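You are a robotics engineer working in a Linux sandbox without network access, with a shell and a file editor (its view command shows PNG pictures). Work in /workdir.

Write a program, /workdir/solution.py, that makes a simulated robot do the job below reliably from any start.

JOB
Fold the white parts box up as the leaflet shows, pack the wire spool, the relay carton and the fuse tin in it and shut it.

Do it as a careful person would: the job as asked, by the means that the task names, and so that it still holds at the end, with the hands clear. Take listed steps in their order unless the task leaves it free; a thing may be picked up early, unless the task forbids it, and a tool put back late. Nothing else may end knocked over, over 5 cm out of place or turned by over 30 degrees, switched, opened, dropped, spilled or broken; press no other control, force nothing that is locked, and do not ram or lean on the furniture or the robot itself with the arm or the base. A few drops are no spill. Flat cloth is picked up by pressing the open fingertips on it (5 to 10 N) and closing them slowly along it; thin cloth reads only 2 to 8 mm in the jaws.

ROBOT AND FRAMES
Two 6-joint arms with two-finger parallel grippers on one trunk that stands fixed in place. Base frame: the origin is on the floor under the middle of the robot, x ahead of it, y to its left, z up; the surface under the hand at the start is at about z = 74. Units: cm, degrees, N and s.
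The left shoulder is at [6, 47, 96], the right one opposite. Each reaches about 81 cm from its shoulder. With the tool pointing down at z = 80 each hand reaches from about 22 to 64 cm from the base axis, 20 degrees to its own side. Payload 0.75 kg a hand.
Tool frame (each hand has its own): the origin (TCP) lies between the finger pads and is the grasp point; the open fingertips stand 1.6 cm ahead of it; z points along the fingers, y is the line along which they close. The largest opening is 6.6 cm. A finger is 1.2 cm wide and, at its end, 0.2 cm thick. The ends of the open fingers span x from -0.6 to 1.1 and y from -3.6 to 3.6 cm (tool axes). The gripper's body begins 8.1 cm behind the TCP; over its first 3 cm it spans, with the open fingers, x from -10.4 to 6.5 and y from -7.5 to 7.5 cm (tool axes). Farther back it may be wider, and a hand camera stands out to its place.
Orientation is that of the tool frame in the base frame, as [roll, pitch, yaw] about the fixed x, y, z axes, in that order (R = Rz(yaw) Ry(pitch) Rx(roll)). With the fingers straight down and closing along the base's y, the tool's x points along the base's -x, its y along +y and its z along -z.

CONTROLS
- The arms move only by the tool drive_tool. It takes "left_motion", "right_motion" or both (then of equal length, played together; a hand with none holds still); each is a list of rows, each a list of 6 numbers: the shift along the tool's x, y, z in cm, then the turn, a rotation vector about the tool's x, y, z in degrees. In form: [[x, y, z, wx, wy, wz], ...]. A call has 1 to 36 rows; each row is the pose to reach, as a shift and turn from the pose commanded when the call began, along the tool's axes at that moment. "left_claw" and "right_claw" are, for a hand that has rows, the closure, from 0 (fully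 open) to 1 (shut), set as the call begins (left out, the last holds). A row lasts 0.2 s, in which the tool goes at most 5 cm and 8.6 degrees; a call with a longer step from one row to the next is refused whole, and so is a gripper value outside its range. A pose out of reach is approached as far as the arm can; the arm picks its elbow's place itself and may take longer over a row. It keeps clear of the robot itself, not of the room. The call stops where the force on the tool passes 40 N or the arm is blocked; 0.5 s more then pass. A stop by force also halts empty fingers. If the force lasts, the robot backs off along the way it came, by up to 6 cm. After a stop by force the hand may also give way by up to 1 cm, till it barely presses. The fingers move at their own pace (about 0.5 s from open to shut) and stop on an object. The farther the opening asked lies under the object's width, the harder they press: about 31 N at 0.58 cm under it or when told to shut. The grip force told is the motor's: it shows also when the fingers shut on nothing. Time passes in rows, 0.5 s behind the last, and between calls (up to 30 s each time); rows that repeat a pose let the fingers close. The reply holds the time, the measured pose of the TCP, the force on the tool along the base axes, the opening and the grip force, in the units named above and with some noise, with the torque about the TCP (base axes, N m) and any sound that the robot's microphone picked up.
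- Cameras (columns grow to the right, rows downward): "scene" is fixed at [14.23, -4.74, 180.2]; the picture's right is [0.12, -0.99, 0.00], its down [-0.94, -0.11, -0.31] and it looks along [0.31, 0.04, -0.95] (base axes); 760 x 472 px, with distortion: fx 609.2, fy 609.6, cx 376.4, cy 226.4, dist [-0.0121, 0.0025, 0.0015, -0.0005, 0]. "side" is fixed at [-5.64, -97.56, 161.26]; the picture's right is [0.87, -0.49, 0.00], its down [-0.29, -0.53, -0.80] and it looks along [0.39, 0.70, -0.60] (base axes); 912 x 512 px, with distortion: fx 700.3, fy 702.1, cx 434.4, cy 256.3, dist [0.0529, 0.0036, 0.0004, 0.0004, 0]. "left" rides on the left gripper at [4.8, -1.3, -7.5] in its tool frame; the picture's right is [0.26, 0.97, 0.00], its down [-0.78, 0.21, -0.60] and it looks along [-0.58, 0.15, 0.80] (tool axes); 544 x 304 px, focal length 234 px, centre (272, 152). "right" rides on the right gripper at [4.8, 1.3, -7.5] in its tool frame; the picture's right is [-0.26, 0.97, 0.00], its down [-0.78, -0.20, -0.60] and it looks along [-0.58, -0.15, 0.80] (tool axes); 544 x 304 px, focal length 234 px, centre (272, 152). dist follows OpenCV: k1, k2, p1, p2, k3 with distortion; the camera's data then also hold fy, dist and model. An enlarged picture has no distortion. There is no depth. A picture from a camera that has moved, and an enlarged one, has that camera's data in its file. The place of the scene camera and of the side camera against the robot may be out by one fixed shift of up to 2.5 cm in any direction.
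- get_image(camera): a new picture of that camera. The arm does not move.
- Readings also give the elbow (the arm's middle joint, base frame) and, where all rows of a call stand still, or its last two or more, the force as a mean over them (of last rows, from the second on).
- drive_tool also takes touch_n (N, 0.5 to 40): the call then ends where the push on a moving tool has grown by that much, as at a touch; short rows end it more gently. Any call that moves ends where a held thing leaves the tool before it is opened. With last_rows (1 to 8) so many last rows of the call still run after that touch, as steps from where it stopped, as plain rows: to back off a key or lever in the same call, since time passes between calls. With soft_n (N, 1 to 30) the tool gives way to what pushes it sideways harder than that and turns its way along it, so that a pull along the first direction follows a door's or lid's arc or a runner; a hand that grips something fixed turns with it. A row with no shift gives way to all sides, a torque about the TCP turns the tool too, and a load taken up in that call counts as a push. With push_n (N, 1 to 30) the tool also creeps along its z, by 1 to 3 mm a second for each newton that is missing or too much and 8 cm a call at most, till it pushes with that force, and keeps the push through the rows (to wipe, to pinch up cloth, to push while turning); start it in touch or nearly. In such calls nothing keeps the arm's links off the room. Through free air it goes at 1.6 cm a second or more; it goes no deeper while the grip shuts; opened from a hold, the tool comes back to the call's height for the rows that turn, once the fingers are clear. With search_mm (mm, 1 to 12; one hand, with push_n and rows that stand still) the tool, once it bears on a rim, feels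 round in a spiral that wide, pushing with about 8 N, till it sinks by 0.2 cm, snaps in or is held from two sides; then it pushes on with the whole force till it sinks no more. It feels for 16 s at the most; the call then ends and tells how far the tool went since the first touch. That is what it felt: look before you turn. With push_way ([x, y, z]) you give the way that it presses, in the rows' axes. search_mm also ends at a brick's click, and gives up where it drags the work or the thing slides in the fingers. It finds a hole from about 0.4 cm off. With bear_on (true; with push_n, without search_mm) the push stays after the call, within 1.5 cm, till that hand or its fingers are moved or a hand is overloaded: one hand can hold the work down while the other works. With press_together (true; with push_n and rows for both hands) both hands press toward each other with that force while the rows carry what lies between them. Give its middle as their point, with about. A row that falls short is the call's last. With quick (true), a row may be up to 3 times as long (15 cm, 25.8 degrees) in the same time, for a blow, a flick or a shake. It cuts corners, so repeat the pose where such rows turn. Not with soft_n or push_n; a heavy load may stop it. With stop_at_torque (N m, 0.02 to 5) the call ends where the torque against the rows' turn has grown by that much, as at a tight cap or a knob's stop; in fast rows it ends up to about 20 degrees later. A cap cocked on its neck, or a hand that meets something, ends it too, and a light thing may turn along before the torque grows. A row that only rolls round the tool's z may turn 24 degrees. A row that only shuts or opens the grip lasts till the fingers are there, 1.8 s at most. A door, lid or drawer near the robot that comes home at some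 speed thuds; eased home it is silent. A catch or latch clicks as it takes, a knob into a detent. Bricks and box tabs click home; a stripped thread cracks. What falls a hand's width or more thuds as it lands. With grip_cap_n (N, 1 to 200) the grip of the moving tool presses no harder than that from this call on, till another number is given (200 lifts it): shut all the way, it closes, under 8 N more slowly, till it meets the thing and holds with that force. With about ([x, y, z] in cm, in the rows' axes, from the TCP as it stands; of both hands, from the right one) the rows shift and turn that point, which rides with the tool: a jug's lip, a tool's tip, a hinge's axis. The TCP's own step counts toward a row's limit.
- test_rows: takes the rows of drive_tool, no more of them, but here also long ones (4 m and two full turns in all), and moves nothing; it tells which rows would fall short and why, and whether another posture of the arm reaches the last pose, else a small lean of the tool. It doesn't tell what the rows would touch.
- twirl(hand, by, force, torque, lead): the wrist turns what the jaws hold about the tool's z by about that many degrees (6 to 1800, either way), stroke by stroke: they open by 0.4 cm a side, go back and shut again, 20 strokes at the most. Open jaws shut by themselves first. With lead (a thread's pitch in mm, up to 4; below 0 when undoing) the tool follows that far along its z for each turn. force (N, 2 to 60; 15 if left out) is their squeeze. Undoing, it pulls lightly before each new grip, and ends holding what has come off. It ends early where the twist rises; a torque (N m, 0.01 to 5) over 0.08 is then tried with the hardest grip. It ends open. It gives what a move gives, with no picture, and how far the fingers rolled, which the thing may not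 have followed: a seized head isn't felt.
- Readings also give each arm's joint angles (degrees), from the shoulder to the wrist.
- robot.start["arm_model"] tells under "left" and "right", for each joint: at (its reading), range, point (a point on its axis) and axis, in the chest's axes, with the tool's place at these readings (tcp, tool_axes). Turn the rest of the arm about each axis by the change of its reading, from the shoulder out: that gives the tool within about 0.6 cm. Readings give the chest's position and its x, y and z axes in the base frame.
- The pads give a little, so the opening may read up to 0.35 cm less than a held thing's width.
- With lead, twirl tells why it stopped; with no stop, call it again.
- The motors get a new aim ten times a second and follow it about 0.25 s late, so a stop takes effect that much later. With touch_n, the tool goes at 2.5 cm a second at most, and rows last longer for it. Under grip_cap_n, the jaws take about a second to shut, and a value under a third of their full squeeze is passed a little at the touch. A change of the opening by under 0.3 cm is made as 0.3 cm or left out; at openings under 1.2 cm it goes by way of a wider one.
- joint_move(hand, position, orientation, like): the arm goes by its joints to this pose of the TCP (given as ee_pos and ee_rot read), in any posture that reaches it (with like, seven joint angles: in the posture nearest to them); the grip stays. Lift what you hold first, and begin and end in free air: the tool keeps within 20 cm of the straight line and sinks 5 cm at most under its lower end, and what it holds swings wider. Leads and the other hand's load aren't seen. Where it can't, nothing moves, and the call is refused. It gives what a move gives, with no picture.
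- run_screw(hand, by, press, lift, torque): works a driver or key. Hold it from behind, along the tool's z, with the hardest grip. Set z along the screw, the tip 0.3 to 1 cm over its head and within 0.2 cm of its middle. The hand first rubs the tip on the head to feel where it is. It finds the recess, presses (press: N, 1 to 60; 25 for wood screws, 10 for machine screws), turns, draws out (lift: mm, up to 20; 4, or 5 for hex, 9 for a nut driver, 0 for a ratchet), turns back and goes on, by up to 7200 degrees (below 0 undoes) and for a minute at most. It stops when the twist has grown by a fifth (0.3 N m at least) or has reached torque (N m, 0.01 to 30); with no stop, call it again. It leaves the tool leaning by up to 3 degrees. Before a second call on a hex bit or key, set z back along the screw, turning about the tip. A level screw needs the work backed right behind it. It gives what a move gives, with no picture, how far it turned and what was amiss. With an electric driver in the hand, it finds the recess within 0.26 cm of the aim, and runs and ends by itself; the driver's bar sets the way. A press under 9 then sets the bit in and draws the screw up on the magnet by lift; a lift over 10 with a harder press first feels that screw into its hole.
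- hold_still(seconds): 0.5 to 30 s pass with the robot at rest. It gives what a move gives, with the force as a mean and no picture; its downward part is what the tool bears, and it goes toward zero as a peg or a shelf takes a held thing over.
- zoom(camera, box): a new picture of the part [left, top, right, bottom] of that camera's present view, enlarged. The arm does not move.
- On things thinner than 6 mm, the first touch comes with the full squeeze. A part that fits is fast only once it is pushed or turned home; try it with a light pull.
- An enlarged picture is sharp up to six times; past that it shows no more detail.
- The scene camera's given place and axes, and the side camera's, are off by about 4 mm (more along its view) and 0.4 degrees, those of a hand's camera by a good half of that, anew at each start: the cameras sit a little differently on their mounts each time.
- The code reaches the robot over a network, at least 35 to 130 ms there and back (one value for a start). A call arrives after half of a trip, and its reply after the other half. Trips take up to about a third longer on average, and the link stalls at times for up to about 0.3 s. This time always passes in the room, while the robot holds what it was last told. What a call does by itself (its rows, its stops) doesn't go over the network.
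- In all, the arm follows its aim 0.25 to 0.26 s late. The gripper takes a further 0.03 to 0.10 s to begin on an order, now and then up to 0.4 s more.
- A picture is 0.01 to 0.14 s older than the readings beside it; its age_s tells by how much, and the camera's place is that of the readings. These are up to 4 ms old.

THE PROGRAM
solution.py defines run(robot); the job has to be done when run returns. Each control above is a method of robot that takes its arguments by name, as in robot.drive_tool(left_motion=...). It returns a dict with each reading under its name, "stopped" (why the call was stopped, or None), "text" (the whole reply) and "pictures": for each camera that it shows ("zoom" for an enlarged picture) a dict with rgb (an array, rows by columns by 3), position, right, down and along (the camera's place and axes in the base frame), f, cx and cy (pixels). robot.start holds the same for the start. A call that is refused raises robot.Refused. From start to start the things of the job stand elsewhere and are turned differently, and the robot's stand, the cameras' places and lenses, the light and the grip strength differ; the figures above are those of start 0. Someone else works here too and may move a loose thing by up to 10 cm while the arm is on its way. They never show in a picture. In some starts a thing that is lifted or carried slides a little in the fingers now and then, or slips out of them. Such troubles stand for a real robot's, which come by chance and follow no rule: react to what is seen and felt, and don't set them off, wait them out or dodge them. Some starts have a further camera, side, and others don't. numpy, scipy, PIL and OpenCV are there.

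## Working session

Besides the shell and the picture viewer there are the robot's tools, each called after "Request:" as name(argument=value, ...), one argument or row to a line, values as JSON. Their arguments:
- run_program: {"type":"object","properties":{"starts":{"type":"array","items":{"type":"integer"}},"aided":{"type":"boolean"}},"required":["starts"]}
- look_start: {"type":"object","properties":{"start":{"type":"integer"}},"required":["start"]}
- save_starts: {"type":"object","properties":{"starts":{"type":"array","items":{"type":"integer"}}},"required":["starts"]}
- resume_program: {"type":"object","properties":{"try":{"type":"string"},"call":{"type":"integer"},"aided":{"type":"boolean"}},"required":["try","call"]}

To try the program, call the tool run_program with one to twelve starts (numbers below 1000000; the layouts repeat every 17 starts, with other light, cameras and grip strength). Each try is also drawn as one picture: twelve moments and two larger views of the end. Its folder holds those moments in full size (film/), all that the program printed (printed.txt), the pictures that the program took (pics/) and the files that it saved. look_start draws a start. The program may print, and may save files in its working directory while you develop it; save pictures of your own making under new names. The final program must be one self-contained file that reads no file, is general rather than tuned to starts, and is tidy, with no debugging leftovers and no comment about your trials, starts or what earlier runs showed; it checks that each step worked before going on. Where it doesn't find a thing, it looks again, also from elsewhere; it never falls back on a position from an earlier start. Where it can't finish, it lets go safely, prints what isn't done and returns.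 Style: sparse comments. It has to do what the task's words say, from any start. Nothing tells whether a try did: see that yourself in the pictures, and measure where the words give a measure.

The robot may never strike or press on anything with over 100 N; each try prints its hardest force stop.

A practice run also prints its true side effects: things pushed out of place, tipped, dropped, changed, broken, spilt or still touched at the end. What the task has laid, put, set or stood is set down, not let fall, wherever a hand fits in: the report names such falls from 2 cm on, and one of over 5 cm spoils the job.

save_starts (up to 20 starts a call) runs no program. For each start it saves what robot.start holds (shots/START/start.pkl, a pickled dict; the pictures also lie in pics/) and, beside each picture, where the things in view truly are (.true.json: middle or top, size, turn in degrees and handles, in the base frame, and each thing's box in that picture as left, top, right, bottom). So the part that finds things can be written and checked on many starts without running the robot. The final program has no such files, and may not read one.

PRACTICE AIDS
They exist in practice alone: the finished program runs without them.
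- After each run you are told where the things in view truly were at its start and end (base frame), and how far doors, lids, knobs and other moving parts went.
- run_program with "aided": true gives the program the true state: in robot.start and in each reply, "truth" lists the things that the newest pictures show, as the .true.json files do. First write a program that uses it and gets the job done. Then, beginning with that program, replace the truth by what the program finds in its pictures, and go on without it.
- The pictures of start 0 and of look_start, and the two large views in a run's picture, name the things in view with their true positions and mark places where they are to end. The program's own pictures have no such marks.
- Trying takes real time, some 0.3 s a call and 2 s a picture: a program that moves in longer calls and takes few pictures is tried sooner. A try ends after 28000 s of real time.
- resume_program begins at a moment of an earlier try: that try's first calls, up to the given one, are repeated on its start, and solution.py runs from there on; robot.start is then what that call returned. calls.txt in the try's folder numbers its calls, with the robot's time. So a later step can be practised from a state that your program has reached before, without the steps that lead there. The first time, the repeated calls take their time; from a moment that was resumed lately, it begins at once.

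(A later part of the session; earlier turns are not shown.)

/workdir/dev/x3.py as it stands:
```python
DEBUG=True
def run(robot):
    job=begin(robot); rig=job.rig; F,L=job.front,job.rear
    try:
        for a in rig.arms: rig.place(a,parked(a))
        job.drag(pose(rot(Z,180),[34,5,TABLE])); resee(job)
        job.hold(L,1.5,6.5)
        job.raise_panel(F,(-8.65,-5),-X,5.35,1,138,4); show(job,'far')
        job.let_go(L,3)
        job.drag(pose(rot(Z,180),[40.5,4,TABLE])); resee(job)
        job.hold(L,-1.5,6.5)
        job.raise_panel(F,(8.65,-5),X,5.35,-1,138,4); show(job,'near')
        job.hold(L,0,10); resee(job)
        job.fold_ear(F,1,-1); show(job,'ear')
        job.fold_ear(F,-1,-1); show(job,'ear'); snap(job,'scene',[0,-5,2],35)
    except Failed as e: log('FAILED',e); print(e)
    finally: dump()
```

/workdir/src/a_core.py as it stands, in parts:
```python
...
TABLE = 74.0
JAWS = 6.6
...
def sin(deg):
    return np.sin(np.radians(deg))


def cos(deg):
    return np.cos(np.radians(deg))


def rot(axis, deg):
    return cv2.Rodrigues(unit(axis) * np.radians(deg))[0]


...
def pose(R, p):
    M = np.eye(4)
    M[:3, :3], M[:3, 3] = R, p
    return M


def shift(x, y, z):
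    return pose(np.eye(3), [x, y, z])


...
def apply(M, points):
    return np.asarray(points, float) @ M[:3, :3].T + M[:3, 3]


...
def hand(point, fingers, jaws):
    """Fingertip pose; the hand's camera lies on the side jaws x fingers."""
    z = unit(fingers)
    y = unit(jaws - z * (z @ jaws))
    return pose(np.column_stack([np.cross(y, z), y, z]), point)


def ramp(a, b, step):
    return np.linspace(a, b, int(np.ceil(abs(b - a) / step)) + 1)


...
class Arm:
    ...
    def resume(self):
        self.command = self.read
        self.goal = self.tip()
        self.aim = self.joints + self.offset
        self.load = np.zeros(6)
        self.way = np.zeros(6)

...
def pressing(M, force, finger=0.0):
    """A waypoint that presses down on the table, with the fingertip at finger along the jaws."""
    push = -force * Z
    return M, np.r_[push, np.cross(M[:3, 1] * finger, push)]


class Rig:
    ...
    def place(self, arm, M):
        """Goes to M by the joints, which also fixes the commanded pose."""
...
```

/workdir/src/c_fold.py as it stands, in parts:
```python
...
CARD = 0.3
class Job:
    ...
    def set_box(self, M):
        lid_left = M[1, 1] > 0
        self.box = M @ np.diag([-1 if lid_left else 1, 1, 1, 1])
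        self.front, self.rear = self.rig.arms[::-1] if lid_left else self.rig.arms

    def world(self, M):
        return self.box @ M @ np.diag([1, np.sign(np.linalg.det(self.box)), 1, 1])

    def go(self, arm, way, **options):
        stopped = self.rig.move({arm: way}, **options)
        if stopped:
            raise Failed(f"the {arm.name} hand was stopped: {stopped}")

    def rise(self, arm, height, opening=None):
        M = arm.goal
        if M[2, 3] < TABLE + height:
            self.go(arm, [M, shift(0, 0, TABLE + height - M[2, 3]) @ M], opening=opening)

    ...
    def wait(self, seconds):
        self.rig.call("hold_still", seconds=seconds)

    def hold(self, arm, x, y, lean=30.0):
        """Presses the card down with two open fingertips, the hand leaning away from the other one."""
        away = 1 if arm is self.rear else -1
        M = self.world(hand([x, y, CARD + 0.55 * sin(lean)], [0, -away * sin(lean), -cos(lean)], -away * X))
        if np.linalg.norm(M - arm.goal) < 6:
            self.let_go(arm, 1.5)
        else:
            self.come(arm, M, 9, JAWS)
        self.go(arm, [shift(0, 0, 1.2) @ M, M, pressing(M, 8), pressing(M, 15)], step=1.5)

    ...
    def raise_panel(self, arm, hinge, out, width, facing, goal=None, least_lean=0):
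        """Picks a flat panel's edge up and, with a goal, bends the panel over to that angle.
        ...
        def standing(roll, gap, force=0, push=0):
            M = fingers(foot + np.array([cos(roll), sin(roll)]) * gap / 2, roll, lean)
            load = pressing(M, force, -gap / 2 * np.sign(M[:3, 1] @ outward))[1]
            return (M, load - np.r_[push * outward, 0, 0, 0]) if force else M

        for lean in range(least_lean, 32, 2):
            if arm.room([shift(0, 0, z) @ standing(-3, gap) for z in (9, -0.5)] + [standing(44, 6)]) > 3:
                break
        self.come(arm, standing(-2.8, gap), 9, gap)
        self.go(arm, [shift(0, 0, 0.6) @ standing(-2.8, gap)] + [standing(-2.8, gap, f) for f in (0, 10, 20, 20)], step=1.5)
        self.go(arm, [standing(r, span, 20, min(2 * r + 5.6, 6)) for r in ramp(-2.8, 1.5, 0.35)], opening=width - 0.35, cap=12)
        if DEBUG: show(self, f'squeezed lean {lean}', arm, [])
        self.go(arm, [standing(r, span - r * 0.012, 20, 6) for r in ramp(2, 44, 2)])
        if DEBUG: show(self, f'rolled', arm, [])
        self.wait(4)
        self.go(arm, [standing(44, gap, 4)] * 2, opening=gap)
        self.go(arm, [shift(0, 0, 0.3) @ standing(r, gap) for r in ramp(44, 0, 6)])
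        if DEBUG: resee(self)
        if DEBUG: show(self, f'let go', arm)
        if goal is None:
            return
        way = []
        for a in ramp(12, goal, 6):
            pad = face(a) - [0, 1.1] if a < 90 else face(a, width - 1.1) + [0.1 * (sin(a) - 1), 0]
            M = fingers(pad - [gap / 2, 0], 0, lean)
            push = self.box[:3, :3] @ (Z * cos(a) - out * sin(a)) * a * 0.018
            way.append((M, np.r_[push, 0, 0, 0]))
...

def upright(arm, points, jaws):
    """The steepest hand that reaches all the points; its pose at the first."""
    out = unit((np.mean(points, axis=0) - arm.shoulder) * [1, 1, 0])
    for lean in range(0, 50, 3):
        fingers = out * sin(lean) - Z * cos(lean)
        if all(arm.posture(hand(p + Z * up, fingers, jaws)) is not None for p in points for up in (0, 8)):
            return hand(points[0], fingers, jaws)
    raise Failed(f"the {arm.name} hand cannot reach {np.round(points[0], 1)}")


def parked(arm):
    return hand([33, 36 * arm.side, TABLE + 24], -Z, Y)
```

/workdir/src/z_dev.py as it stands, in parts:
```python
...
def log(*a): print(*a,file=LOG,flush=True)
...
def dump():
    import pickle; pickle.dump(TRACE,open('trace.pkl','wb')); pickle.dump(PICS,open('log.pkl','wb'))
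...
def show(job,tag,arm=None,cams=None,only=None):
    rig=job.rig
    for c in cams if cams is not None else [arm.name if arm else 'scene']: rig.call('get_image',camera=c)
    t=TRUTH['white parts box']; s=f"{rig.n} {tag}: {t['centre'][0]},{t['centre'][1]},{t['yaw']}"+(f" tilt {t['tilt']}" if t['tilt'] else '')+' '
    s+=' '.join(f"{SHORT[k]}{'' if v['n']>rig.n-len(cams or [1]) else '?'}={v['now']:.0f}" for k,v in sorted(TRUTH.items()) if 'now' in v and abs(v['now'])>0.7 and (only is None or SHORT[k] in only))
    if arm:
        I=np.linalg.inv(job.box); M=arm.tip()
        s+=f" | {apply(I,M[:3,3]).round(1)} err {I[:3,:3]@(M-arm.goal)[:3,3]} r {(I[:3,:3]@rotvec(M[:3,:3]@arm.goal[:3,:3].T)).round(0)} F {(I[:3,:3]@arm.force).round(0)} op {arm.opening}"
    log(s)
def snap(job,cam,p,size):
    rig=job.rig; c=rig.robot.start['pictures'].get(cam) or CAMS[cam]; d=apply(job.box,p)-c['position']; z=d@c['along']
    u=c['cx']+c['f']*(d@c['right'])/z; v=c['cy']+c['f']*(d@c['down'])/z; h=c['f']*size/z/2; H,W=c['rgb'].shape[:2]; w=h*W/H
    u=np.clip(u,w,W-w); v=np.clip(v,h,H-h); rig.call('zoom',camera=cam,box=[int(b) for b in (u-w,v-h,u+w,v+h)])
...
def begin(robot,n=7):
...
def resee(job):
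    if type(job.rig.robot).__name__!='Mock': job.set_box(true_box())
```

```bash
cd /workdir && cat $(ls -d runs/* | tail -1)/out.txt | cut -c1-200
```

```text
14 squeezed lean 4: 35.1,4.5,178.0 Ls=4 | [-10.8  -5.1   0.3] err [ 0.11 -0.11 -0.1 ] r [ 0. -0. -0.] F [-10.   4.  12.] op 6.28
15 rolled: 35.0,4.5,179.0 Ls=8 | [-9.4 -5.2  2. ] err [ 0.5  -0.18 -0.25] r [ 1. -2.  1.] F [-2. -4. 24.] op 4.99
19 let go: 35.0,4.5,179.0 Ls=8 | [-11.5  -4.8   0.7] err [-0.02 -0.01  0.1 ] r [0. 0. 0.] F [ 3. -3.  2.] op 6.55
22 swept: 35.0,4.5,179.0 Ls=9 | [-1.7 -5.   3. ] err [ 0.58  0.05 -0.17] r [ 0. -1.  0.] F [-2.  1. -1.] op 6.55
24 far: 35.0,4.5,179.0 Ls=9
38 squeezed lean 4: 40.3,3.9,179.0 Ls=9 Rs=4 | [11.  -5.1  0.3] err [ 0.08 -0.13 -0.07] r [-1. -0.  0.] F [ 8. -3. 21.] op 5.69
39 rolled: 40.4,3.9,179.0 Ls=9 Rs=47 | [10.1 -5.2  2.1] err [ 0.2  -0.17 -0.19] r [-2.  2. -2.] F [14. -7. 30.] op 5.38
43 let go: 40.4,3.9,179.0 Ls=9 Rs=23 | [11.1 -5.1  0.6] err [-0.   -0.03  0.  ] r [-0. -0. -0.] F [-2.  3. -2.] op 6.55
46 swept: 40.4,3.8,179.0 Ls=9 Rs=135 | [ 2.3 -4.7  3.3] err [0.   0.34 0.13] r [ 0.  0. -0.] F [ 4. -0.  3.] op 6.59
48 near: 40.4,3.8,179.0 Ls=9 Rbe=-1 Rfe=-1 Rs=80
56 ear taken: 40.4,3.8,179.0 Ls?=9 Rbe=-1 Rs=89 | [  8.6 -10.8   3.8] err [-0.09 -0.05  0.15] r [ 0. -0. -1.] F [ 2. -1.  1.] op 0.2
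59 ear bent: 40.4,3.8,179.0 Ls?=9 Rbe=-1 Rfe=153 Rs=89 | [ 7.  -4.1  3.8] err [-0.09  0.16  0.19] r [ 0. -0.  0.] F [-0.  1.  1.] op 0.2
62 ear: 40.4,3.8,179.0 Ls?=9 Rbe=-1 Rfe=91 Rs=80
67 ear taken: 40.4,3.8,179.0 Ls=9 Rfe?=91 Rs?=80 | [ -8.7 -11.    3.7] err [-0.04 -0.27  0.07] r [ 0. -0.  0.] F [-1.  0. -1.] op 0.2
70 ear bent: 40.4,3.8,179.0 Ls=9 Rfe=91 Rs?=80 | [-7.2 -4.3  3.7] err [-0.05 -0.03  0.12] r [-0. -0. -0.] F [ 3. -2.  0.] op 0.0
73 ear: 40.4,3.8,179.0 Ls=9 Rfe=91 Rs?=80
```

```bash
cd /workdir && python3 - <<'E'
s=open('src/c_fold.py').read()
a=s.index("        self.go(arm, [shift(0, 0, 0.6) @ standing(-2.8, gap)]")
b=s.index("        if DEBUG: show(self, f'let go', arm)")
new='''        for level, roll, push in ((-2.8, 28, 6), (-2, 38, 3)):
            self.go(arm, [shift(0, 0, 0.6) @ standing(level, gap)] + [standing(level, gap, f) for f in (0, 10, 20, 20)], step=1.5)
            self.go(arm, [standing(r, span, 20, min(2 * (r - level), push)) for r in ramp(level, 1.5, 0.35)], opening=width - 0.35, cap=12)
            self.go(arm, [standing(r, span - r * 0.012, 20, push) for r in ramp(2, roll, 2)])
            if DEBUG: show(self, f'rolled lean {lean}', arm, [])
            self.wait(3)
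            self.go(arm, [standing(roll, gap, 4)] * 2, opening=gap)
            self.go(arm, [shift(0, 0, 0.3) @ standing(r, gap) for r in ramp(roll, 0, 6)])
            if DEBUG: resee(self)
'''
s=s[:a]+new+s[b:]
open('src/c_fold.py','w').write(s)
E
dev/mk x3.py 7
```

```text
calls 86 time 179 {'table': {60: -2.1}}
```

Request:
run_program(
  starts=[7],
  aided=true,
)

```text
start 7: the program ran to its end; ended at 232 s after 86 calls; force stops 0; side effects: parcel back is still touched; picture: runs/035_start7/film.png
truly, at the start (base frame, cm): white parts box middle [46.0, -1.4, 74.1], turned 172.0 degrees; wire spool middle [38.2, 43.4, 74.9], turned 162.0 degrees; white parts box inside top [45.9, -1.6, 74.3], turned 172.0 degrees; relay carton middle [58.8, -34.5, 74.9], turned 71.0 degrees; fuse tin middle [65.6, -20.0, 74.8], turned 46.0 degrees; white parts box right front ear middle [36.2, 10.3, 74.1], turned to -0.0 degrees (shut 90.0, open 0.0); white parts box right lid wing middle [32.9, -20.2, 74.1], turned to 0.0 degrees (shut 90.0, open 0.0); white parts box lid middle [43.1, -21.4, 74.1], turned to 0.0 degrees (shut 90.0, open 0.0); white parts box right side middle [34.8, 0.2, 74.1], turned to -0.0 degrees (shut 90.0, open 0.0); white parts box lid flap middle [41.8, -30.6, 74.1], turned to 0.0 degrees (shut 90.0, open 0.0); white parts box wall top middle [47.9, 11.7, 74.1], turned to -0.0 degrees (shut 90.0, open 0.0); white parts box front wall middle [47.4, 8.8, 74.1], turned to -0.0 degrees (shut 90.0, open 0.0); white parts box right back ear middle [33.3, -10.0, 74.1], turned to 0.0 degrees (shut 90.0, open 0.0); white parts box inner wall middle [48.3, 14.7, 74.1], turned to -0.0 degrees (shut 90.0, open 0.0); white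 parts box back wall middle [44.5, -11.7, 74.1], turned to -0.0 degrees (shut 90.0, open 0.0); white parts box left lid wing middle [53.2, -23.1, 74.1], turned to 0.0 degrees (shut 90.0, open 0.0)
truly, at the end (base frame, cm): white parts box middle [40.1, 3.7, 74.1], turned -179.0 degrees; wire spool middle [38.2, 43.4, 74.9], turned 162.0 degrees; white parts box inside top [40.1, 3.5, 74.3], turned -179.0 degrees; relay carton middle [58.8, -34.5, 74.9], turned 71.0 degrees; fuse tin middle [65.6, -20.0, 74.8], turned 46.0 degrees; white parts box back wall middle [40.4, -6.7, 74.1], turned to 0.0 degrees (shut 90.0, open 0.0); white parts box left front ear middle [46.3, 11.1, 77.3], turned to 90.3 degrees (shut 90.0, open 0.0); white parts box left back ear middle [49.5, -6.4, 76.7], turned to -0.1 degrees (shut 90.0, open 0.0); white parts box right back ear middle [31.2, -6.8, 76.7], turned to -0.6 degrees (shut 90.0, open 0.0); white parts box lid middle [40.6, -16.5, 74.2], turned to 0.0 degrees (shut 90.0, open 0.0); white parts box left side middle [49.3, 3.9, 76.8], turned to 79.1 degrees (shut 90.0, open 0.0); white parts box front wall middle [39.9, 14.0, 74.2], turned to -0.0 degrees (shut 90.0, open 0.0); white parts box wall top middle [39.9, 17.0, 74.2], turned to 0.2 degrees (shut 90.0, open 0.0); white parts box right front ear middle [33.7, 10.8, 77.3], turned to 91.1 degrees (shut 90.0, open 0.0); white parts box left lid wing middle [50.8, -16.6, 74.2], turned to 0.2 degrees (shut 90.0, open 0.0); white parts box right side middle [31.0, 3.5, 76.8], turned to 79.7 degrees (shut 90.0, open 0.0)
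truly, parts that move: white parts box right front ear turns from 90 (shut) to 0 (open) degrees: -0 at the start, -0.7 to 152.8 on the way, 91.1 at the end; white parts box right lid wing turns from 90 (shut) to 0 (open) degrees: 0 at the start, 0 to 0.2 on the way, 0.2 at the end; white parts box lid turns from 90 (shut) to 0 (open) degrees: 0 at the start, -0.2 to 0.1 on the way, 0 at the end; white parts box right side turns from 90 (shut) to 0 (open) degrees: -0 at the start, -0 to 134.6 on the way, 79.7 at the end; white parts box lid flap turns from 90 (shut) to 0 (open) degrees: 0 at the start, 0 to 0.2 on the way, 0.2 at the end; white parts box wall top turns from 90 (shut) to 0 (open) degrees: -0 at the start, -0 to 0.3 on the way, 0.2 at the end; white parts box front wall turns from 90 (shut) to 0 (open) degrees: -0 at the start, -0 to 0.1 on the way, -0 at the end; white parts box right back ear turns from 90 (shut) to 0 (open) degrees: 0 at the start, -0.7 to 0.5 on the way, -0.6 at the end
```

```bash
cd /workdir && cat $(ls -d runs/* | tail -1)/out.txt | cut -c1-200; tail -3 $(ls -d runs/* | tail -1)/calls.txt
```

```text
15 rolled lean 4: 34.9,4.6,179.0 Ls=2 | [-9.6 -5.2  1.4] err [ 0.78 -0.22 -0.31] r [ 0. -2.  2.] F [-5.  1. 14.] op 4.88
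21 rolled lean 4: 34.5,4.8,-179.0 Ls=41 | [-10.1  -5.4   1.9] err [-0.04 -0.37 -0.2 ] r [ 2. -2.  2.] F [-9.  5. 11.] op 5.11
25 let go: 34.5,4.8,-179.0 Ls=18 | [-11.6  -4.4   0.6] err [0.14 0.02 0.01] r [ 0.  0. -0.] F [ 3. -2.  0.] op 6.59
28 swept: 34.3,4.9,-178.0 Ls=133 | [-2.4 -5.1  3.3] err [-0.14 -0.08  0.17] r [1. 0. 0.] F [-3.  2. -0.] op 6.59
30 far: 34.3,4.9,-178.0 Ls=79
45 rolled lean 4: 40.2,3.8,-179.0 Ls=78 Rs=30 | [10.6 -5.2  1.5] err [ 0.21 -0.17 -0.21] r [-1.  2. -2.] F [13. -6. 26.] op 5.5
51 rolled lean 4: 40.2,3.8,-179.0 Ls=78 Rs=52 | [10.2 -5.2  1.9] err [ 0.1  -0.18 -0.24] r [-1.  2. -2.] F [11. -6. 27.] op 5.26
55 let go: 40.2,3.8,-179.0 Ls=78 Rs=26 | [11.3 -4.9  0.7] err [0.12 0.05 0.06] r [ 0. -0. -0.] F [-1.  3. -3.] op 6.55
58 swept: 40.2,3.8,-179.0 Ls=78 Rs=135 | [ 2.3 -4.7  3.2] err [0.04 0.3  0.1 ] r [ 0.  0. -0.] F [ 4. -1.  3.] op 6.59
60 near: 40.2,3.7,-179.0 Ls=78 Rs=80
68 ear taken: 40.2,3.7,-179.0 Ls=78 Rs=89 | [  8.6 -10.6   3.7] err [-0.05  0.08  0.08] r [-0.  0. -0.] F [ 1. -1. -1.] op 0.23
71 ear bent: 40.2,3.7,-179.0 Ls=78 Rfe=153 Rs=89 | [ 7.1 -4.1  3.7] err [-0.05  0.15  0.1 ] r [ 0.  0. -0.] F [-0. -1.  2.] op 0.23
74 ear: 40.2,3.7,-179.0 Ls=78 Rfe=91 Rs=80
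79 ear taken: 40.2,3.7,-179.0 Ls=90 Rfe?=91 Rs=80 | [ -8.7 -10.8   3.5] err [-0.1  -0.1  -0.11] r [0. 0. 0.] F [-3.  2. -1.] op 0.2
82 ear bent: 40.1,3.7,-179.0 Lfe=152 Ls=90 Rfe=91 Rs=80 | [-7.  -4.1  3.5] err [ 0.07  0.2  -0.06] r [-0.  0. -0.] F [ 3. -2. -0.] op 0.2
85 ear: 40.1,3.7,-179.0 Lfe=90 Ls=79 Rfe=91 Rs=80
84 232.0 s drive_tool
85 232.2 s get_image
86 232.3 s zoom
```

```bash
cd /workdir && python3 - <<'E'
s=open('src/c_fold.py').read()
s=s.replace('''    def hold(self, arm, x, y, lean=30.0):''','''    def hold(self, arm, x, y, lean=30.0, z=CARD, force=15):''')
s=s.replace("hand([x, y, CARD + 0.55 * sin(lean)]","hand([x, y, z + 0.55 * sin(lean)]").replace("pressing(M, 8), pressing(M, 15)]","pressing(M, force / 2), pressing(M, force)]")
s=s.replace('''

def upright(''','''
    def across(self, y, z, roll, x=0.0):
        """A hand whose jaws close in the y-z plane; a positive roll points its fingers towards the lid."""
        return self.world(hand([x, y, z], [0, sin(roll), -cos(roll)], [0, -cos(roll), -sin(roll)]))

    def lift_front(self):
        arm = self.front
        self.go(arm, [self.across(-22.5, 0.8, 0), self.across(-20.5, 1.0, 35)], opening=JAWS)
        self.go(arm, [arm.goal] * 5, opening=0, cap=200)
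        way = [self.across(-19.5, 0.6, 35), self.across(-17.2, 0.6, 35)]
        for a in ramp(10, 108, 5):
            r = max(9.5 - a * 0.04, 8.3)
            way.append(self.across(-7.65 - r * cos(a), r * sin(a), 35))
        self.go(arm, way, step=1.0)
        if DEBUG: show(self, 'front up', arm, ['side'])
        self.wait(10)
        self.go(arm, way[:-9:-1] + [self.across(-17, 8, 40)], step=1.5)
        if DEBUG: show(self, 'front free', arm, ['side'])

    def roll_front(self):
        arm = self.front

        def jaws(y, z, roll, gap):
            return self.across(y + cos(roll) * gap / 2, z + sin(roll) * gap / 2, roll)

        self.go(arm, [jaws(-19, 3, 45, JAWS), jaws(-17, 1.9, 45, JAWS)], opening=JAWS)
        self.go(arm, [jaws(-7.8, 1.9, 45, JAWS)], step=0.7)
        if DEBUG: show(self, 'front in', arm, ['side'])
        for roll, gap, z in ((38, 5.8, 2.1), (31, 5.1, 2.2), (24, 4.4, 2.2), (18, 3.7, 2.1), (13, 3.0, 2.0), (8, 2.3, 1.8), (4, 1.6, 1.7)):
            self.go(arm, [jaws(-7.8, z, roll, gap)] * 2, opening=gap)
            if DEBUG: show(self, f'front {roll}', arm, [])
        self.go(arm, [jaws(-7.8, 1.7, 0, 1.0)] * 4, opening=0)
        if DEBUG: show(self, 'clamped', arm, ['side'])


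def upright(''')
open('src/c_fold.py','w').write(s)
s=open('src/z_dev.py').read()
s=s.replace("'' if v['n']>rig.n-len(cams or [1]) else '?'","'' if v['n']>rig.n-len(cams or [1]) else '?'")
s+='''def resync(job):
    """after a resume the commanded pose is unknown"""
    for a in job.rig.arms: a.resume()
'''
open('src/z_dev.py','w').write(s)
E
cat > dev/x5.py <<'E'
DEBUG=True
def run(robot):
    job=begin(robot); rig=job.rig; F,L=job.front,job.rear
    if type(robot).__name__=='Mock': job.set_box(pose(rot(Z,181),[40.1,3.7,TABLE]))
    try:
        for a in (F,L):
            job.rise(a,12); rig.place(a,parked(a))
        resee(job)
        job.hold(L,0,4,force=20)
        job.raise_panel(F,(0,-13.5),-Y,5.35,1); resee(job)
        job.lift_front(); resee(job)
        job.roll_front(); snap(job,'side',[0,-5,2],30)
        job.go(F,[F.goal]*3+[shift(0,0,8)@F.goal],opening=3); show(job,'free',F,['side'])
    except Failed as e: log('FAILED',e); print(e)
    finally: dump()
E
dev/mk x5.py 7; tail -2 /tmp/mock/out.txt
```

```text
calls 40 time 67 {'table': {3: -2.4, 4: -2.4, 5: -2.4, 6: -2.4, 7: -2.4, 9: -2.4, 10: -2.4, 11: -2.4, 12: -2.4, 13: -2.4, 15: -2.4, 16: -2.4, 18: -2.4, 19: -2.4, 20: -2.4, 23: -2.4, 25: -2.4, 26: -2.4, 28: -2.4, 29: -2.4, 30: -2.4, 31: -2.4, 32: -2.4, 33: -2.4, 34: -2.4, 35: -2.4, 38: -2.4}}
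37 clamped: 46.0,-1.4,172.0  | [ 0.1 -7.3  1.4] err [ 0.08 -0.03 -0.33] r [-0. -0. -0.] F [0. 0. 0.] op 0.0
40 free: 46.0,-1.4,172.0  | [-0.2 -7.1 10.7] err [-0.16  0.23  0.99] r [ 1.  1. -0.] F [0. 0. 0.] op 3.0
```

```bash
cd /workdir && python3 - <<'E'
s=open('src/c_fold.py').read()
s=s.replace('''        self.go(arm, [self.across(-22.5, 0.8, 0), self.across(-20.5, 1.0, 35)], opening=JAWS)
        self.go(arm, [arm.goal] * 5, opening=0, cap=200)
''','''        self.rise(arm, 5)
        self.go(arm, [self.across(-21, 5, 35), self.across(-20.5, 1.0, 35)], opening=0, cap=200)
''')
open('src/c_fold.py','w').write(s)
E
dev/mk x5.py 7 | cut -c1-100
```

```text
calls 40 time 67 {'table': {3: -2.4, 4: -2.4, 5: -2.4, 6: -2.4, 7: -2.4, 9: -2.4, 10: -2.4, 11: -2.4
```

Request:
resume_program(
  try="035_start7",
  call=85,
  aided=true,
)

```text
start 7: the program ran to its end; ended at 321 s after 43 calls; force stops 0; side effects: parcel is still touched; picture: runs/036_start7/film.png
truly, at the start (base frame, cm): white parts box middle [46.0, -1.4, 74.1], turned 172.0 degrees; wire spool middle [38.2, 43.4, 74.9], turned 162.0 degrees; white parts box inside top [45.9, -1.6, 74.3], turned 172.0 degrees; relay carton middle [58.8, -34.5, 74.9], turned 71.0 degrees; fuse tin middle [65.6, -20.0, 74.8], turned 46.0 degrees; white parts box right front ear middle [36.2, 10.3, 74.1], turned to -0.0 degrees (shut 90.0, open 0.0); white parts box right lid wing middle [32.9, -20.2, 74.1], turned to 0.0 degrees (shut 90.0, open 0.0); white parts box lid middle [43.1, -21.4, 74.1], turned to 0.0 degrees (shut 90.0, open 0.0); white parts box right side middle [34.8, 0.2, 74.1], turned to -0.0 degrees (shut 90.0, open 0.0); white parts box lid flap middle [41.8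, -30.6, 74.1], turned to 0.0 degrees (shut 90.0, open 0.0); white parts box wall top middle [47.9, 11.7, 74.1], turned to -0.0 degrees (shut 90.0, open 0.0); white parts box front wall middle [47.4, 8.8, 74.1], turned to -0.0 degrees (shut 90.0, open 0.0); white parts box right back ear middle [33.3, -10.0, 74.1], turned to 0.0 degrees (shut 90.0, open 0.0); white parts box inner wall middle [48.3, 14.7, 74.1], turned to -0.0 degrees (shut 90.0, open 0.0); white parts box back wall middle [44.5, -11.7, 74.1], turned to -0.0 degrees (shut 90.0, open 0.0); white parts box left lid wing middle [53.2, -23.1, 74.1], turned to 0.0 degrees (shut 90.0, open 0.0)
truly, at the end (base frame, cm): white parts box middle [39.9, 3.1, 74.1], turned -179.0 degrees; wire spool middle [38.2, 43.4, 74.9], turned 162.0 degrees; white parts box inside top [39.9, 2.9, 74.3], turned -179.0 degrees; relay carton middle [58.8, -34.5, 74.9], turned 71.0 degrees; fuse tin middle [65.6, -20.0, 74.8], turned 46.0 degrees; white parts box inner wall middle [39.8, 11.2, 81.7], turned to 35.5 degrees (shut 90.0, open 0.0); white parts box back wall middle [40.1, -7.2, 74.1], turned to 0.2 degrees (shut 90.0, open 0.0); white parts box wall top middle [39.8, 12.8, 79.4], turned to 26.4 degrees (shut 90.0, open 0.0); white parts box front wall middle [39.8, 11.8, 76.6], turned to 66.7 degrees (shut 90.0, open 0.0); white parts box right front ear middle [32.6, 10.1, 77.8], turned to 94.8 degrees (shut 90.0, open 0.0); white parts box left front ear middle [47.0, 10.3, 77.8], turned to 94.7 degrees (shut 90.0, open 0.0); white parts box left side middle [49.8, 3.3, 76.5], turned to 63.4 degrees (shut 90.0, open 0.0); white parts box right side middle [30.1, 2.9, 76.5], turned to 63.9 degrees (shut 90.0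, open 0.0); white parts box left back ear middle [49.9, -7.0, 76.5], turned to -0.1 degrees (shut 90.0, open 0.0); white parts box right back ear middle [30.3, -7.3, 76.5], turned to -0.6 degrees (shut 90.0, open 0.0); white parts box lid middle [40.3, -17.0, 74.2], turned to -0.2 degrees (shut 90.0, open 0.0)
truly, parts that move: white parts box right front ear turns from 90 (shut) to 0 (open) degrees: -0 at the start, -0.7 to 160 on the way, 94.8 at the end; white parts box right lid wing turns from 90 (shut) to 0 (open) degrees: 0 at the start, 0 to 0.2 on the way, 0.2 at the end; white parts box lid turns from 90 (shut) to 0 (open) degrees: 0 at the start, -0.2 to 0.1 on the way, -0.2 at the end; white parts box right side turns from 90 (shut) to 0 (open) degrees: -0 at the start, -0 to 134.6 on the way, 63.9 at the end; white parts box lid flap turns from 90 (shut) to 0 (open) degrees: 0 at the start, 0 to 0.2 on the way, 0.2 at the end; white parts box wall top turns from 90 (shut) to 0 (open) degrees: -0 at the start, -0 to 26.4 on the way, 26.4 at the end; white parts box front wall turns from 90 (shut) to 0 (open) degrees: -0 at the start, -0.3 to 113.7 on the way, 66.7 at the end; white parts box right back ear turns from 90 (shut) to 0 (open) degrees: 0 at the start, -0.7 to 0.5 on the way, -0.6 at the end
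```

```bash
cd /workdir && cat $(ls -d runs/* | tail -1)/out.txt | cut -c1-200
```

```text
11 rolled lean 0: 39.9,3.3,-179.0 iw=17 Lfe=90 Ls=79 Rfe=91 Rs=80 wt=14 | [  0.2 -15.3   1.5] err [ 0.22 -0.07 -0.17] r [ 2. -1.  1.] F [  5. -14.  26.] op 5.54
17 rolled lean 0: 39.9,3.2,-179.0 iw=38 Lfe=90 Ls=79 Rfe=91 Rs=80 wt=8 | [  0.1 -15.1   1.8] err [ 0.13 -0.19 -0.22] r [ 2. -1.  2.] F [  5. -12.  26.] op 5.26
21 let go: 39.9,3.2,-179.0 iw=17 Lfe=90 Ls=79 Rfe=91 Rs=80 wt=1 | [  0.  -16.2   0.7] err [ 0.02 -0.09  0.07] r [-0.  0. -0.] F [-3.  3. -2.] op 6.55
25 front up: 39.9,3.1,-179.0 fw=91 iw=38 Lfe=91 Ls=79 Rfe=92 Rs=80 wt=8 | [-0.4 -5.4  8.1] err [-0.39 -0.27  0.2 ] r [0. 0. 0.] F [ 3. -4.  3.] op 0.0
28 front free: 39.9,3.1,-179.0 fw=52 iw=24 Lfe=90 Ls=79 Rfe=91 Rs=79 wt=1 | [ -0. -17.   8.] err [-0.05  0.01 -0.01] r [-0. -0.  0.] F [-2.  2. -1.] op 0.0
31 front in: 39.9,3.1,-179.0 fw=104 iw=43 Lfe=143 Ls=69 Rfe=147 Rs=70 wt=12 | [-0.8 -6.1  4.5] err [-0.76 -0.63  0.23] r [0. 0. 1.] F [ 1. -4.  4.] op 6.59
32 front 38: 39.9,3.1,-179.0 fw=105 iw=48 Lfe=145 Ls=68 Rfe=147 Rs=68 wt=15 | [-0.8 -5.8  4.5] err [-0.82 -0.29  0.64] r [1. 1. 1.] F [-0. -3.  3.] op 5.81
33 front 31: 39.9,3.1,-179.0 fw=106 iw=54 Lfe=144 Ls=66 Rfe=146 Rs=66 wt=17 | [-0.9 -5.6  4.6] err [-0.86  0.    1.05] r [1. 1. 1.] F [ 1. -3.  6.] op 5.15
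34 front 24: 39.9,3.1,-179.0 fw=108 iw=58 Lfe=152 Ls=66 Rfe=152 Rs=66 wt=20 | [-0.9 -5.3  4.5] err [-0.87  0.53  1.44] r [1. 1. 1.] F [ 3. -2. 12.] op 4.49
35 front 18: 39.9,3.1,-179.0 fw=108 iw=59 Lfe=154 Ls=65 Rfe=154 Rs=66 wt=20 | [-0.9 -5.   4.7] err [-0.91  1.08  2.08] r [3. 2. 1.] F [ 2. -3. 15.] op 3.78
36 front 13: 39.9,3.1,-179.0 fw=108 iw=60 Lfe=154 Ls=64 Rfe=154 Rs=65 wt=20 | [-0.9 -4.8  5. ] err [-0.92  1.58  2.63] r [3. 2. 1.] F [ 4. -2. 20.] op 3.2
37 front 8: 39.9,3.1,-179.0 fw=108 iw=64 Lfe=155 Ls=64 Rfe=155 Rs=64 wt=17 | [-1.  -4.7  5.1] err [-0.96  1.94  3.16] r [4. 3. 0.] F [ 4. -2. 22.] op 2.85
38 front 4: 39.9,3.1,-179.0 fw=108 iw=65 Lfe=155 Ls=64 Rfe=155 Rs=64 wt=16 | [-1.  -4.8  5.3] err [-1.03  2.16  3.57] r [4. 3. 0.] F [ 3. -1. 26.] op 2.18
40 clamped: 39.9,3.1,-179.0 fw=113 iw=68 Lfe=160 Ls=59 Rfe=160 Rs=59 wt=26 | [-1.  -5.1  5.3] err [-1.04  2.23  3.6 ] r [ 4.  3. -0.] F [ 2.  1. 26.] op 0.74
43 free: 39.9,3.1,-179.0 fw=67 iw=36 Lfe=95 Ls=63 Rfe=95 Rs=64 wt=26 | [-0.1 -7.3  9.7] err [-0.14 -0.04  0.04] r [-0.  0.  0.] F [ 0.  0. -2.] op 3.0
```

```bash
cd /workdir && python3 - <<'E'
s=open('src/c_fold.py').read()
a=s.index("    def lift_front(self):"); b=s.index("\n\ndef upright(")
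s=s[:a]+'''    def roll_front(self):
        """Lifts the front wall by its raised end, rolls the inner wall over and clamps it home."""
        arm = self.front

        def arc(angle):
            return np.array([-7.65, 0]) + max(9.6 - angle * 0.02, 8.9) * np.array([-cos(angle), sin(angle)])

        def rolled(angle):
            top = np.interp(angle, (46, 100, 180), (8, 45, 90))
            return np.array([-7.85 + 0.68 * sin(top) + 4.0 * sin(angle) - 0.15 * cos(angle),
                             5.45 + 0.68 * cos(top) + 4.0 * cos(angle) + 0.15 * sin(angle)])

        def inner(point, roll, gap, push=(0, 0)):
            M = self.across(*(point - np.array([cos(roll), sin(roll)]) * gap / 2), roll)
            force = self.box[:3, :3] @ [0, *push]
            return M, np.r_[force, np.cross(apply(self.box, [0, *point]) - M[:3, 3], force)]

        self.rise(arm, 5)
        self.go(arm, [self.across(-21, 5, 35), self.across(-20.5, 1.0, 35)], opening=0, cap=200)
        self.go(arm, [self.across(y, 0.6, 35) for y in (-19.5, -17.4)] + [inner(arc(a), 35, 0) for a in ramp(10, 45, 5)], step=1.0)
        self.go(arm, [arm.goal] * 3, opening=JAWS)
        if DEBUG: show(self, 'opened', arm, ['side'])
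        self.go(arm, [inner(arc(a), 35, JAWS, (2, 0)) for a in ramp(68, 106, 4)])
        if DEBUG: show(self, 'front up', arm, ['side'])
        for part in (ramp(50, 80, 3), ramp(80, 110, 3)):
            self.go(arm, [inner(rolled(a), np.interp(a, (50, 110), (35, 0)), JAWS, (1, -5)) for a in part])
            if DEBUG: show(self, 'front over', arm, ['side'])
        for a in (118, 128, 138, 147, 155, 162):
            gap = rolled(a)[0] + 7.9
            self.go(arm, [inner(rolled(a), 0, gap, (0, -5 * sin(a)))] * 3, opening=gap)
            if DEBUG: show(self, f'front {a}', arm, [])
        self.go(arm, [self.across(-7.3, 1.6, 0)] * 4, opening=0)
        if DEBUG: show(self, 'clamped', arm, ['side'])
'''+s[b:]
open('src/c_fold.py','w').write(s)
E
sed -i '/lift_front/d' dev/x5.py; dev/mk x5.py 7 | cut -c1-100
```

```text
calls 40 time 66 {'table': {3: -2.4, 4: -2.4, 5: -2.4, 6: -2.4, 7: -2.4, 9: -2.4, 10: -2.4, 11: -2.4
```

Request:
resume_program(
  try="035_start7",
  call=85,
  aided=true,
)

```text
start 7: the program ran to its end; ended at 304 s after 37 calls; force stops 1, the hardest at 47 N; side effects: parcel is still touched; parcel roll is still touched; parcel inner is still touched; picture: runs/037_start7/film.png
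truly, at the start (base frame, cm): white parts box middle [46.0, -1.4, 74.1], turned 172.0 degrees; wire spool middle [38.2, 43.4, 74.9], turned 162.0 degrees; white parts box inside top [45.9, -1.6, 74.3], turned 172.0 degrees; relay carton middle [58.8, -34.5, 74.9], turned 71.0 degrees; fuse tin middle [65.6, -20.0, 74.8], turned 46.0 degrees; white parts box right front ear middle [36.2, 10.3, 74.1], turned to -0.0 degrees (shut 90.0, open 0.0); white parts box right lid wing middle [32.9, -20.2, 74.1], turned to 0.0 degrees (shut 90.0, open 0.0); white parts box lid middle [43.1, -21.4, 74.1], turned to 0.0 degrees (shut 90.0, open 0.0); white parts box right side middle [34.8, 0.2, 74.1], turned to -0.0 degrees (shut 90.0, open 0.0); white parts box lid flap middle [41.8, -30.6, 74.1], turned to 0.0 degrees (shut 90.0, open 0.0); white parts box wall top middle [47.9, 11.7, 74.1], turned to -0.0 degrees (shut 90.0, open 0.0); white parts box front wall middle [47.4, 8.8, 74.1], turned to -0.0 degrees (shut 90.0, open 0.0); white parts box right back ear middle [33.3, -10.0, 74.1], turned to 0.0 degrees (shut 90.0, open 0.0); white parts box inner wall middle [48.3, 14.7, 74.1], turned to -0.0 degrees (shut 90.0, open 0.0); white parts box back wall middle [44.5, -11.7, 74.1], turned to -0.0 degrees (shut 90.0, open 0.0); white parts box left lid wing middle [53.2, -23.1, 74.1], turned to 0.0 degrees (shut 90.0, open 0.0)
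truly, at the end (base frame, cm): white parts box middle [39.9, 3.1, 74.1], turned -179.0 degrees; wire spool middle [38.2, 43.4, 74.9], turned 162.0 degrees; white parts box inside top [40.0, 2.9, 74.3], turned -179.0 degrees; relay carton middle [58.8, -34.5, 74.9], turned 71.0 degrees; fuse tin middle [65.6, -20.0, 74.8], turned 46.0 degrees; white parts box inner wall middle [39.8, 7.9, 79.6], turned to 88.2 degrees (shut 90.0, open 0.0); white parts box wall top middle [39.8, 10.5, 79.8], turned to 11.8 degrees (shut 90.0, open 0.0); white parts box front wall middle [39.8, 10.7, 76.8], turned to 91.8 degrees (shut 90.0, open 0.0); white parts box back wall middle [40.2, -7.2, 74.2], turned to 0.1 degrees (shut 90.0, open 0.0); white parts box left front ear middle [46.0, 10.0, 77.2], turned to 101.7 degrees (shut 90.0, open 0.0); white parts box right front ear middle [33.6, 9.7, 77.2], turned to 102.3 degrees (shut 90.0, open 0.0); white parts box left side middle [49.0, 3.3, 76.8], turned to 81.7 degrees (shut 90.0, open 0.0); white parts box right side middle [30.9, 2.9, 76.8], turned to 81.9 degrees (shut 90.0, open 0.0); white parts box left back ear middle [49.2, -6.9, 76.8], turned to -0.1 degrees (shut 90.0, open 0.0); white parts box right back ear middle [31.1, -7.3, 76.8], turned to -0.6 degrees (shut 90.0, open 0.0); white parts box lid middle [40.4, -17.0, 74.2], turned to -0.1 degrees (shut 90.0, open 0.0)
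truly, parts that move: white parts box right front ear turns from 90 (shut) to 0 (open) degrees: -0 at the start, -0 to 106.3 on the way, 102.3 at the end; white parts box right lid wing turns from 90 (shut) to 0 (open) degrees: 0 at the start, 0 to 0.2 on the way, 0.2 at the end; white parts box lid turns from 90 (shut) to 0 (open) degrees: 0 at the start, -0.1 to 0 on the way, -0.1 at the end; white parts box right side turns from 90 (shut) to 0 (open) degrees: -0 at the start, -0 to 81.9 on the way, 81.9 at the end; white parts box lid flap turns from 90 (shut) to 0 (open) degrees: 0 at the start, 0 to 0.2 on the way, 0.2 at the end; white parts box wall top turns from 90 (shut) to 0 (open) degrees: -0 at the start, -0 to 16.9 on the way, 11.8 at the end; white parts box front wall turns from 90 (shut) to 0 (open) degrees: -0 at the start, -0.3 to 93.1 on the way, 91.8 at the end; white parts box right back ear turns from 90 (shut) to 0 (open) degrees: 0 at the start, -0.6 to 0 on the way, -0.6 at the end
the left hand was stopped: stopped in row 1 (left hand): the force on the tool passed its limit at 47 N (the readings are from after the stop); the commanded pose is now the measured one
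```

```bash
cd /workdir && cat $(ls -d runs/* | tail -1)/out.txt | cut -c1-200
```

```text
11 rolled lean 0: 39.9,3.3,-179.0 iw=18 Lfe=90 Ls=79 Rfe=91 Rs=80 wt=14 | [  0.3 -15.3   1.5] err [ 0.27 -0.07 -0.17] r [ 2. -1.  1.] F [  6. -15.  26.] op 5.58
17 rolled lean 0: 39.9,3.2,-179.0 iw=36 Lfe=90 Ls=79 Rfe=91 Rs=80 wt=10 | [  0.2 -15.1   1.9] err [ 0.15 -0.21 -0.17] r [ 1. -1.  2.] F [  7. -13.  28.] op 5.34
21 let go: 39.9,3.2,-179.0 iw=18 Lfe=90 Ls=79 Rfe=91 Rs=80 wt=1 | [  0.  -16.1   0.7] err [ 0.03 -0.08  0.07] r [0. 0. 0.] F [-3.  2. -2.] op 6.55
26 opened: 39.9,3.2,-179.0 fw=44 iw=40 Lfe=90 Ls=79 Rfe=91 Rs=80 wt=12 | [ -0.3 -14.4   6.3] err [-0.26 -0.47  0.04] r [-0.  0.  0.] F [ 1. -3.  0.] op 6.55
28 front up: 39.9,3.2,-179.0 fw=91 iw=31 Lfe=94 Ls=79 Rfe=94 Rs=80 wt=8 | [-0.2 -8.   6.9] err [-0.18 -0.08  0.24] r [0. 0. 0.] F [ 3. -5.  1.] op 6.55
30 front over: 39.9,3.2,-179.0 fw=93 iw=61 Lfe=104 Ls=79 Rfe=105 Rs=79 wt=15 | [-0.2 -7.   5.8] err [-0.2  -0.27 -0.12] r [-0.  0.  0.] F [ 1. -3.  5.] op 6.59
32 front over: 39.9,3.2,-179.0 fw=93 iw=76 Lfe=105 Ls=79 Rfe=106 Rs=80 wt=16 | [-0.3 -6.9  5.8] err [-0.28 -0.08  1.15] r [ 1.  0. -0.] F [  8. -11.  18.] op 6.47
33 front 118: 39.9,3.2,-179.0 fw=93 iw=78 Lfe=105 Ls=80 Rfe=106 Rs=80 wt=15 | [-0.3 -5.8  5.7] err [-0.28  0.03  1.58] r [0. 1. 0.] F [  8. -11.  22.] op 4.13
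34 front 128: 39.9,3.1,-179.0 fw=93 iw=79 Lfe=105 Ls=81 Rfe=106 Rs=81 wt=17 | [-0.3 -5.6  5.6] err [-0.29  0.4   2.14] r [ 1.  1. -0.] F [ 5. -7. 29.] op 3.71
35 front 138: 39.9,3.1,-179.0 fw=92 iw=81 Lfe=104 Ls=81 Rfe=106 Rs=81 wt=16 | [-0.3 -5.5  5.5] err [-0.3   0.64  2.61] r [ 2.  1. -0.] F [ 8. -9. 34.] op 3.63
36 front 147: 39.9,3.1,-179.0 fw=92 iw=87 Lfe=103 Ls=82 Rfe=104 Rs=82 wt=12 | [-0.3 -5.6  5.4] err [-0.33  0.83  3.  ] r [ 2.  1. -0.] F [ 8. -9. 36.] op 3.55
  !! 37 ['stopped in row 1 (left hand): the force on the tool passed its limit at 47 N (the readings are from after the stop); the commanded pose is now the measured one']
FAILED the left hand was stopped: stopped in row 1 (left hand): the force on the tool passed its limit at 47 N (the readings are from after the stop); the commanded pose is now the measured one
```

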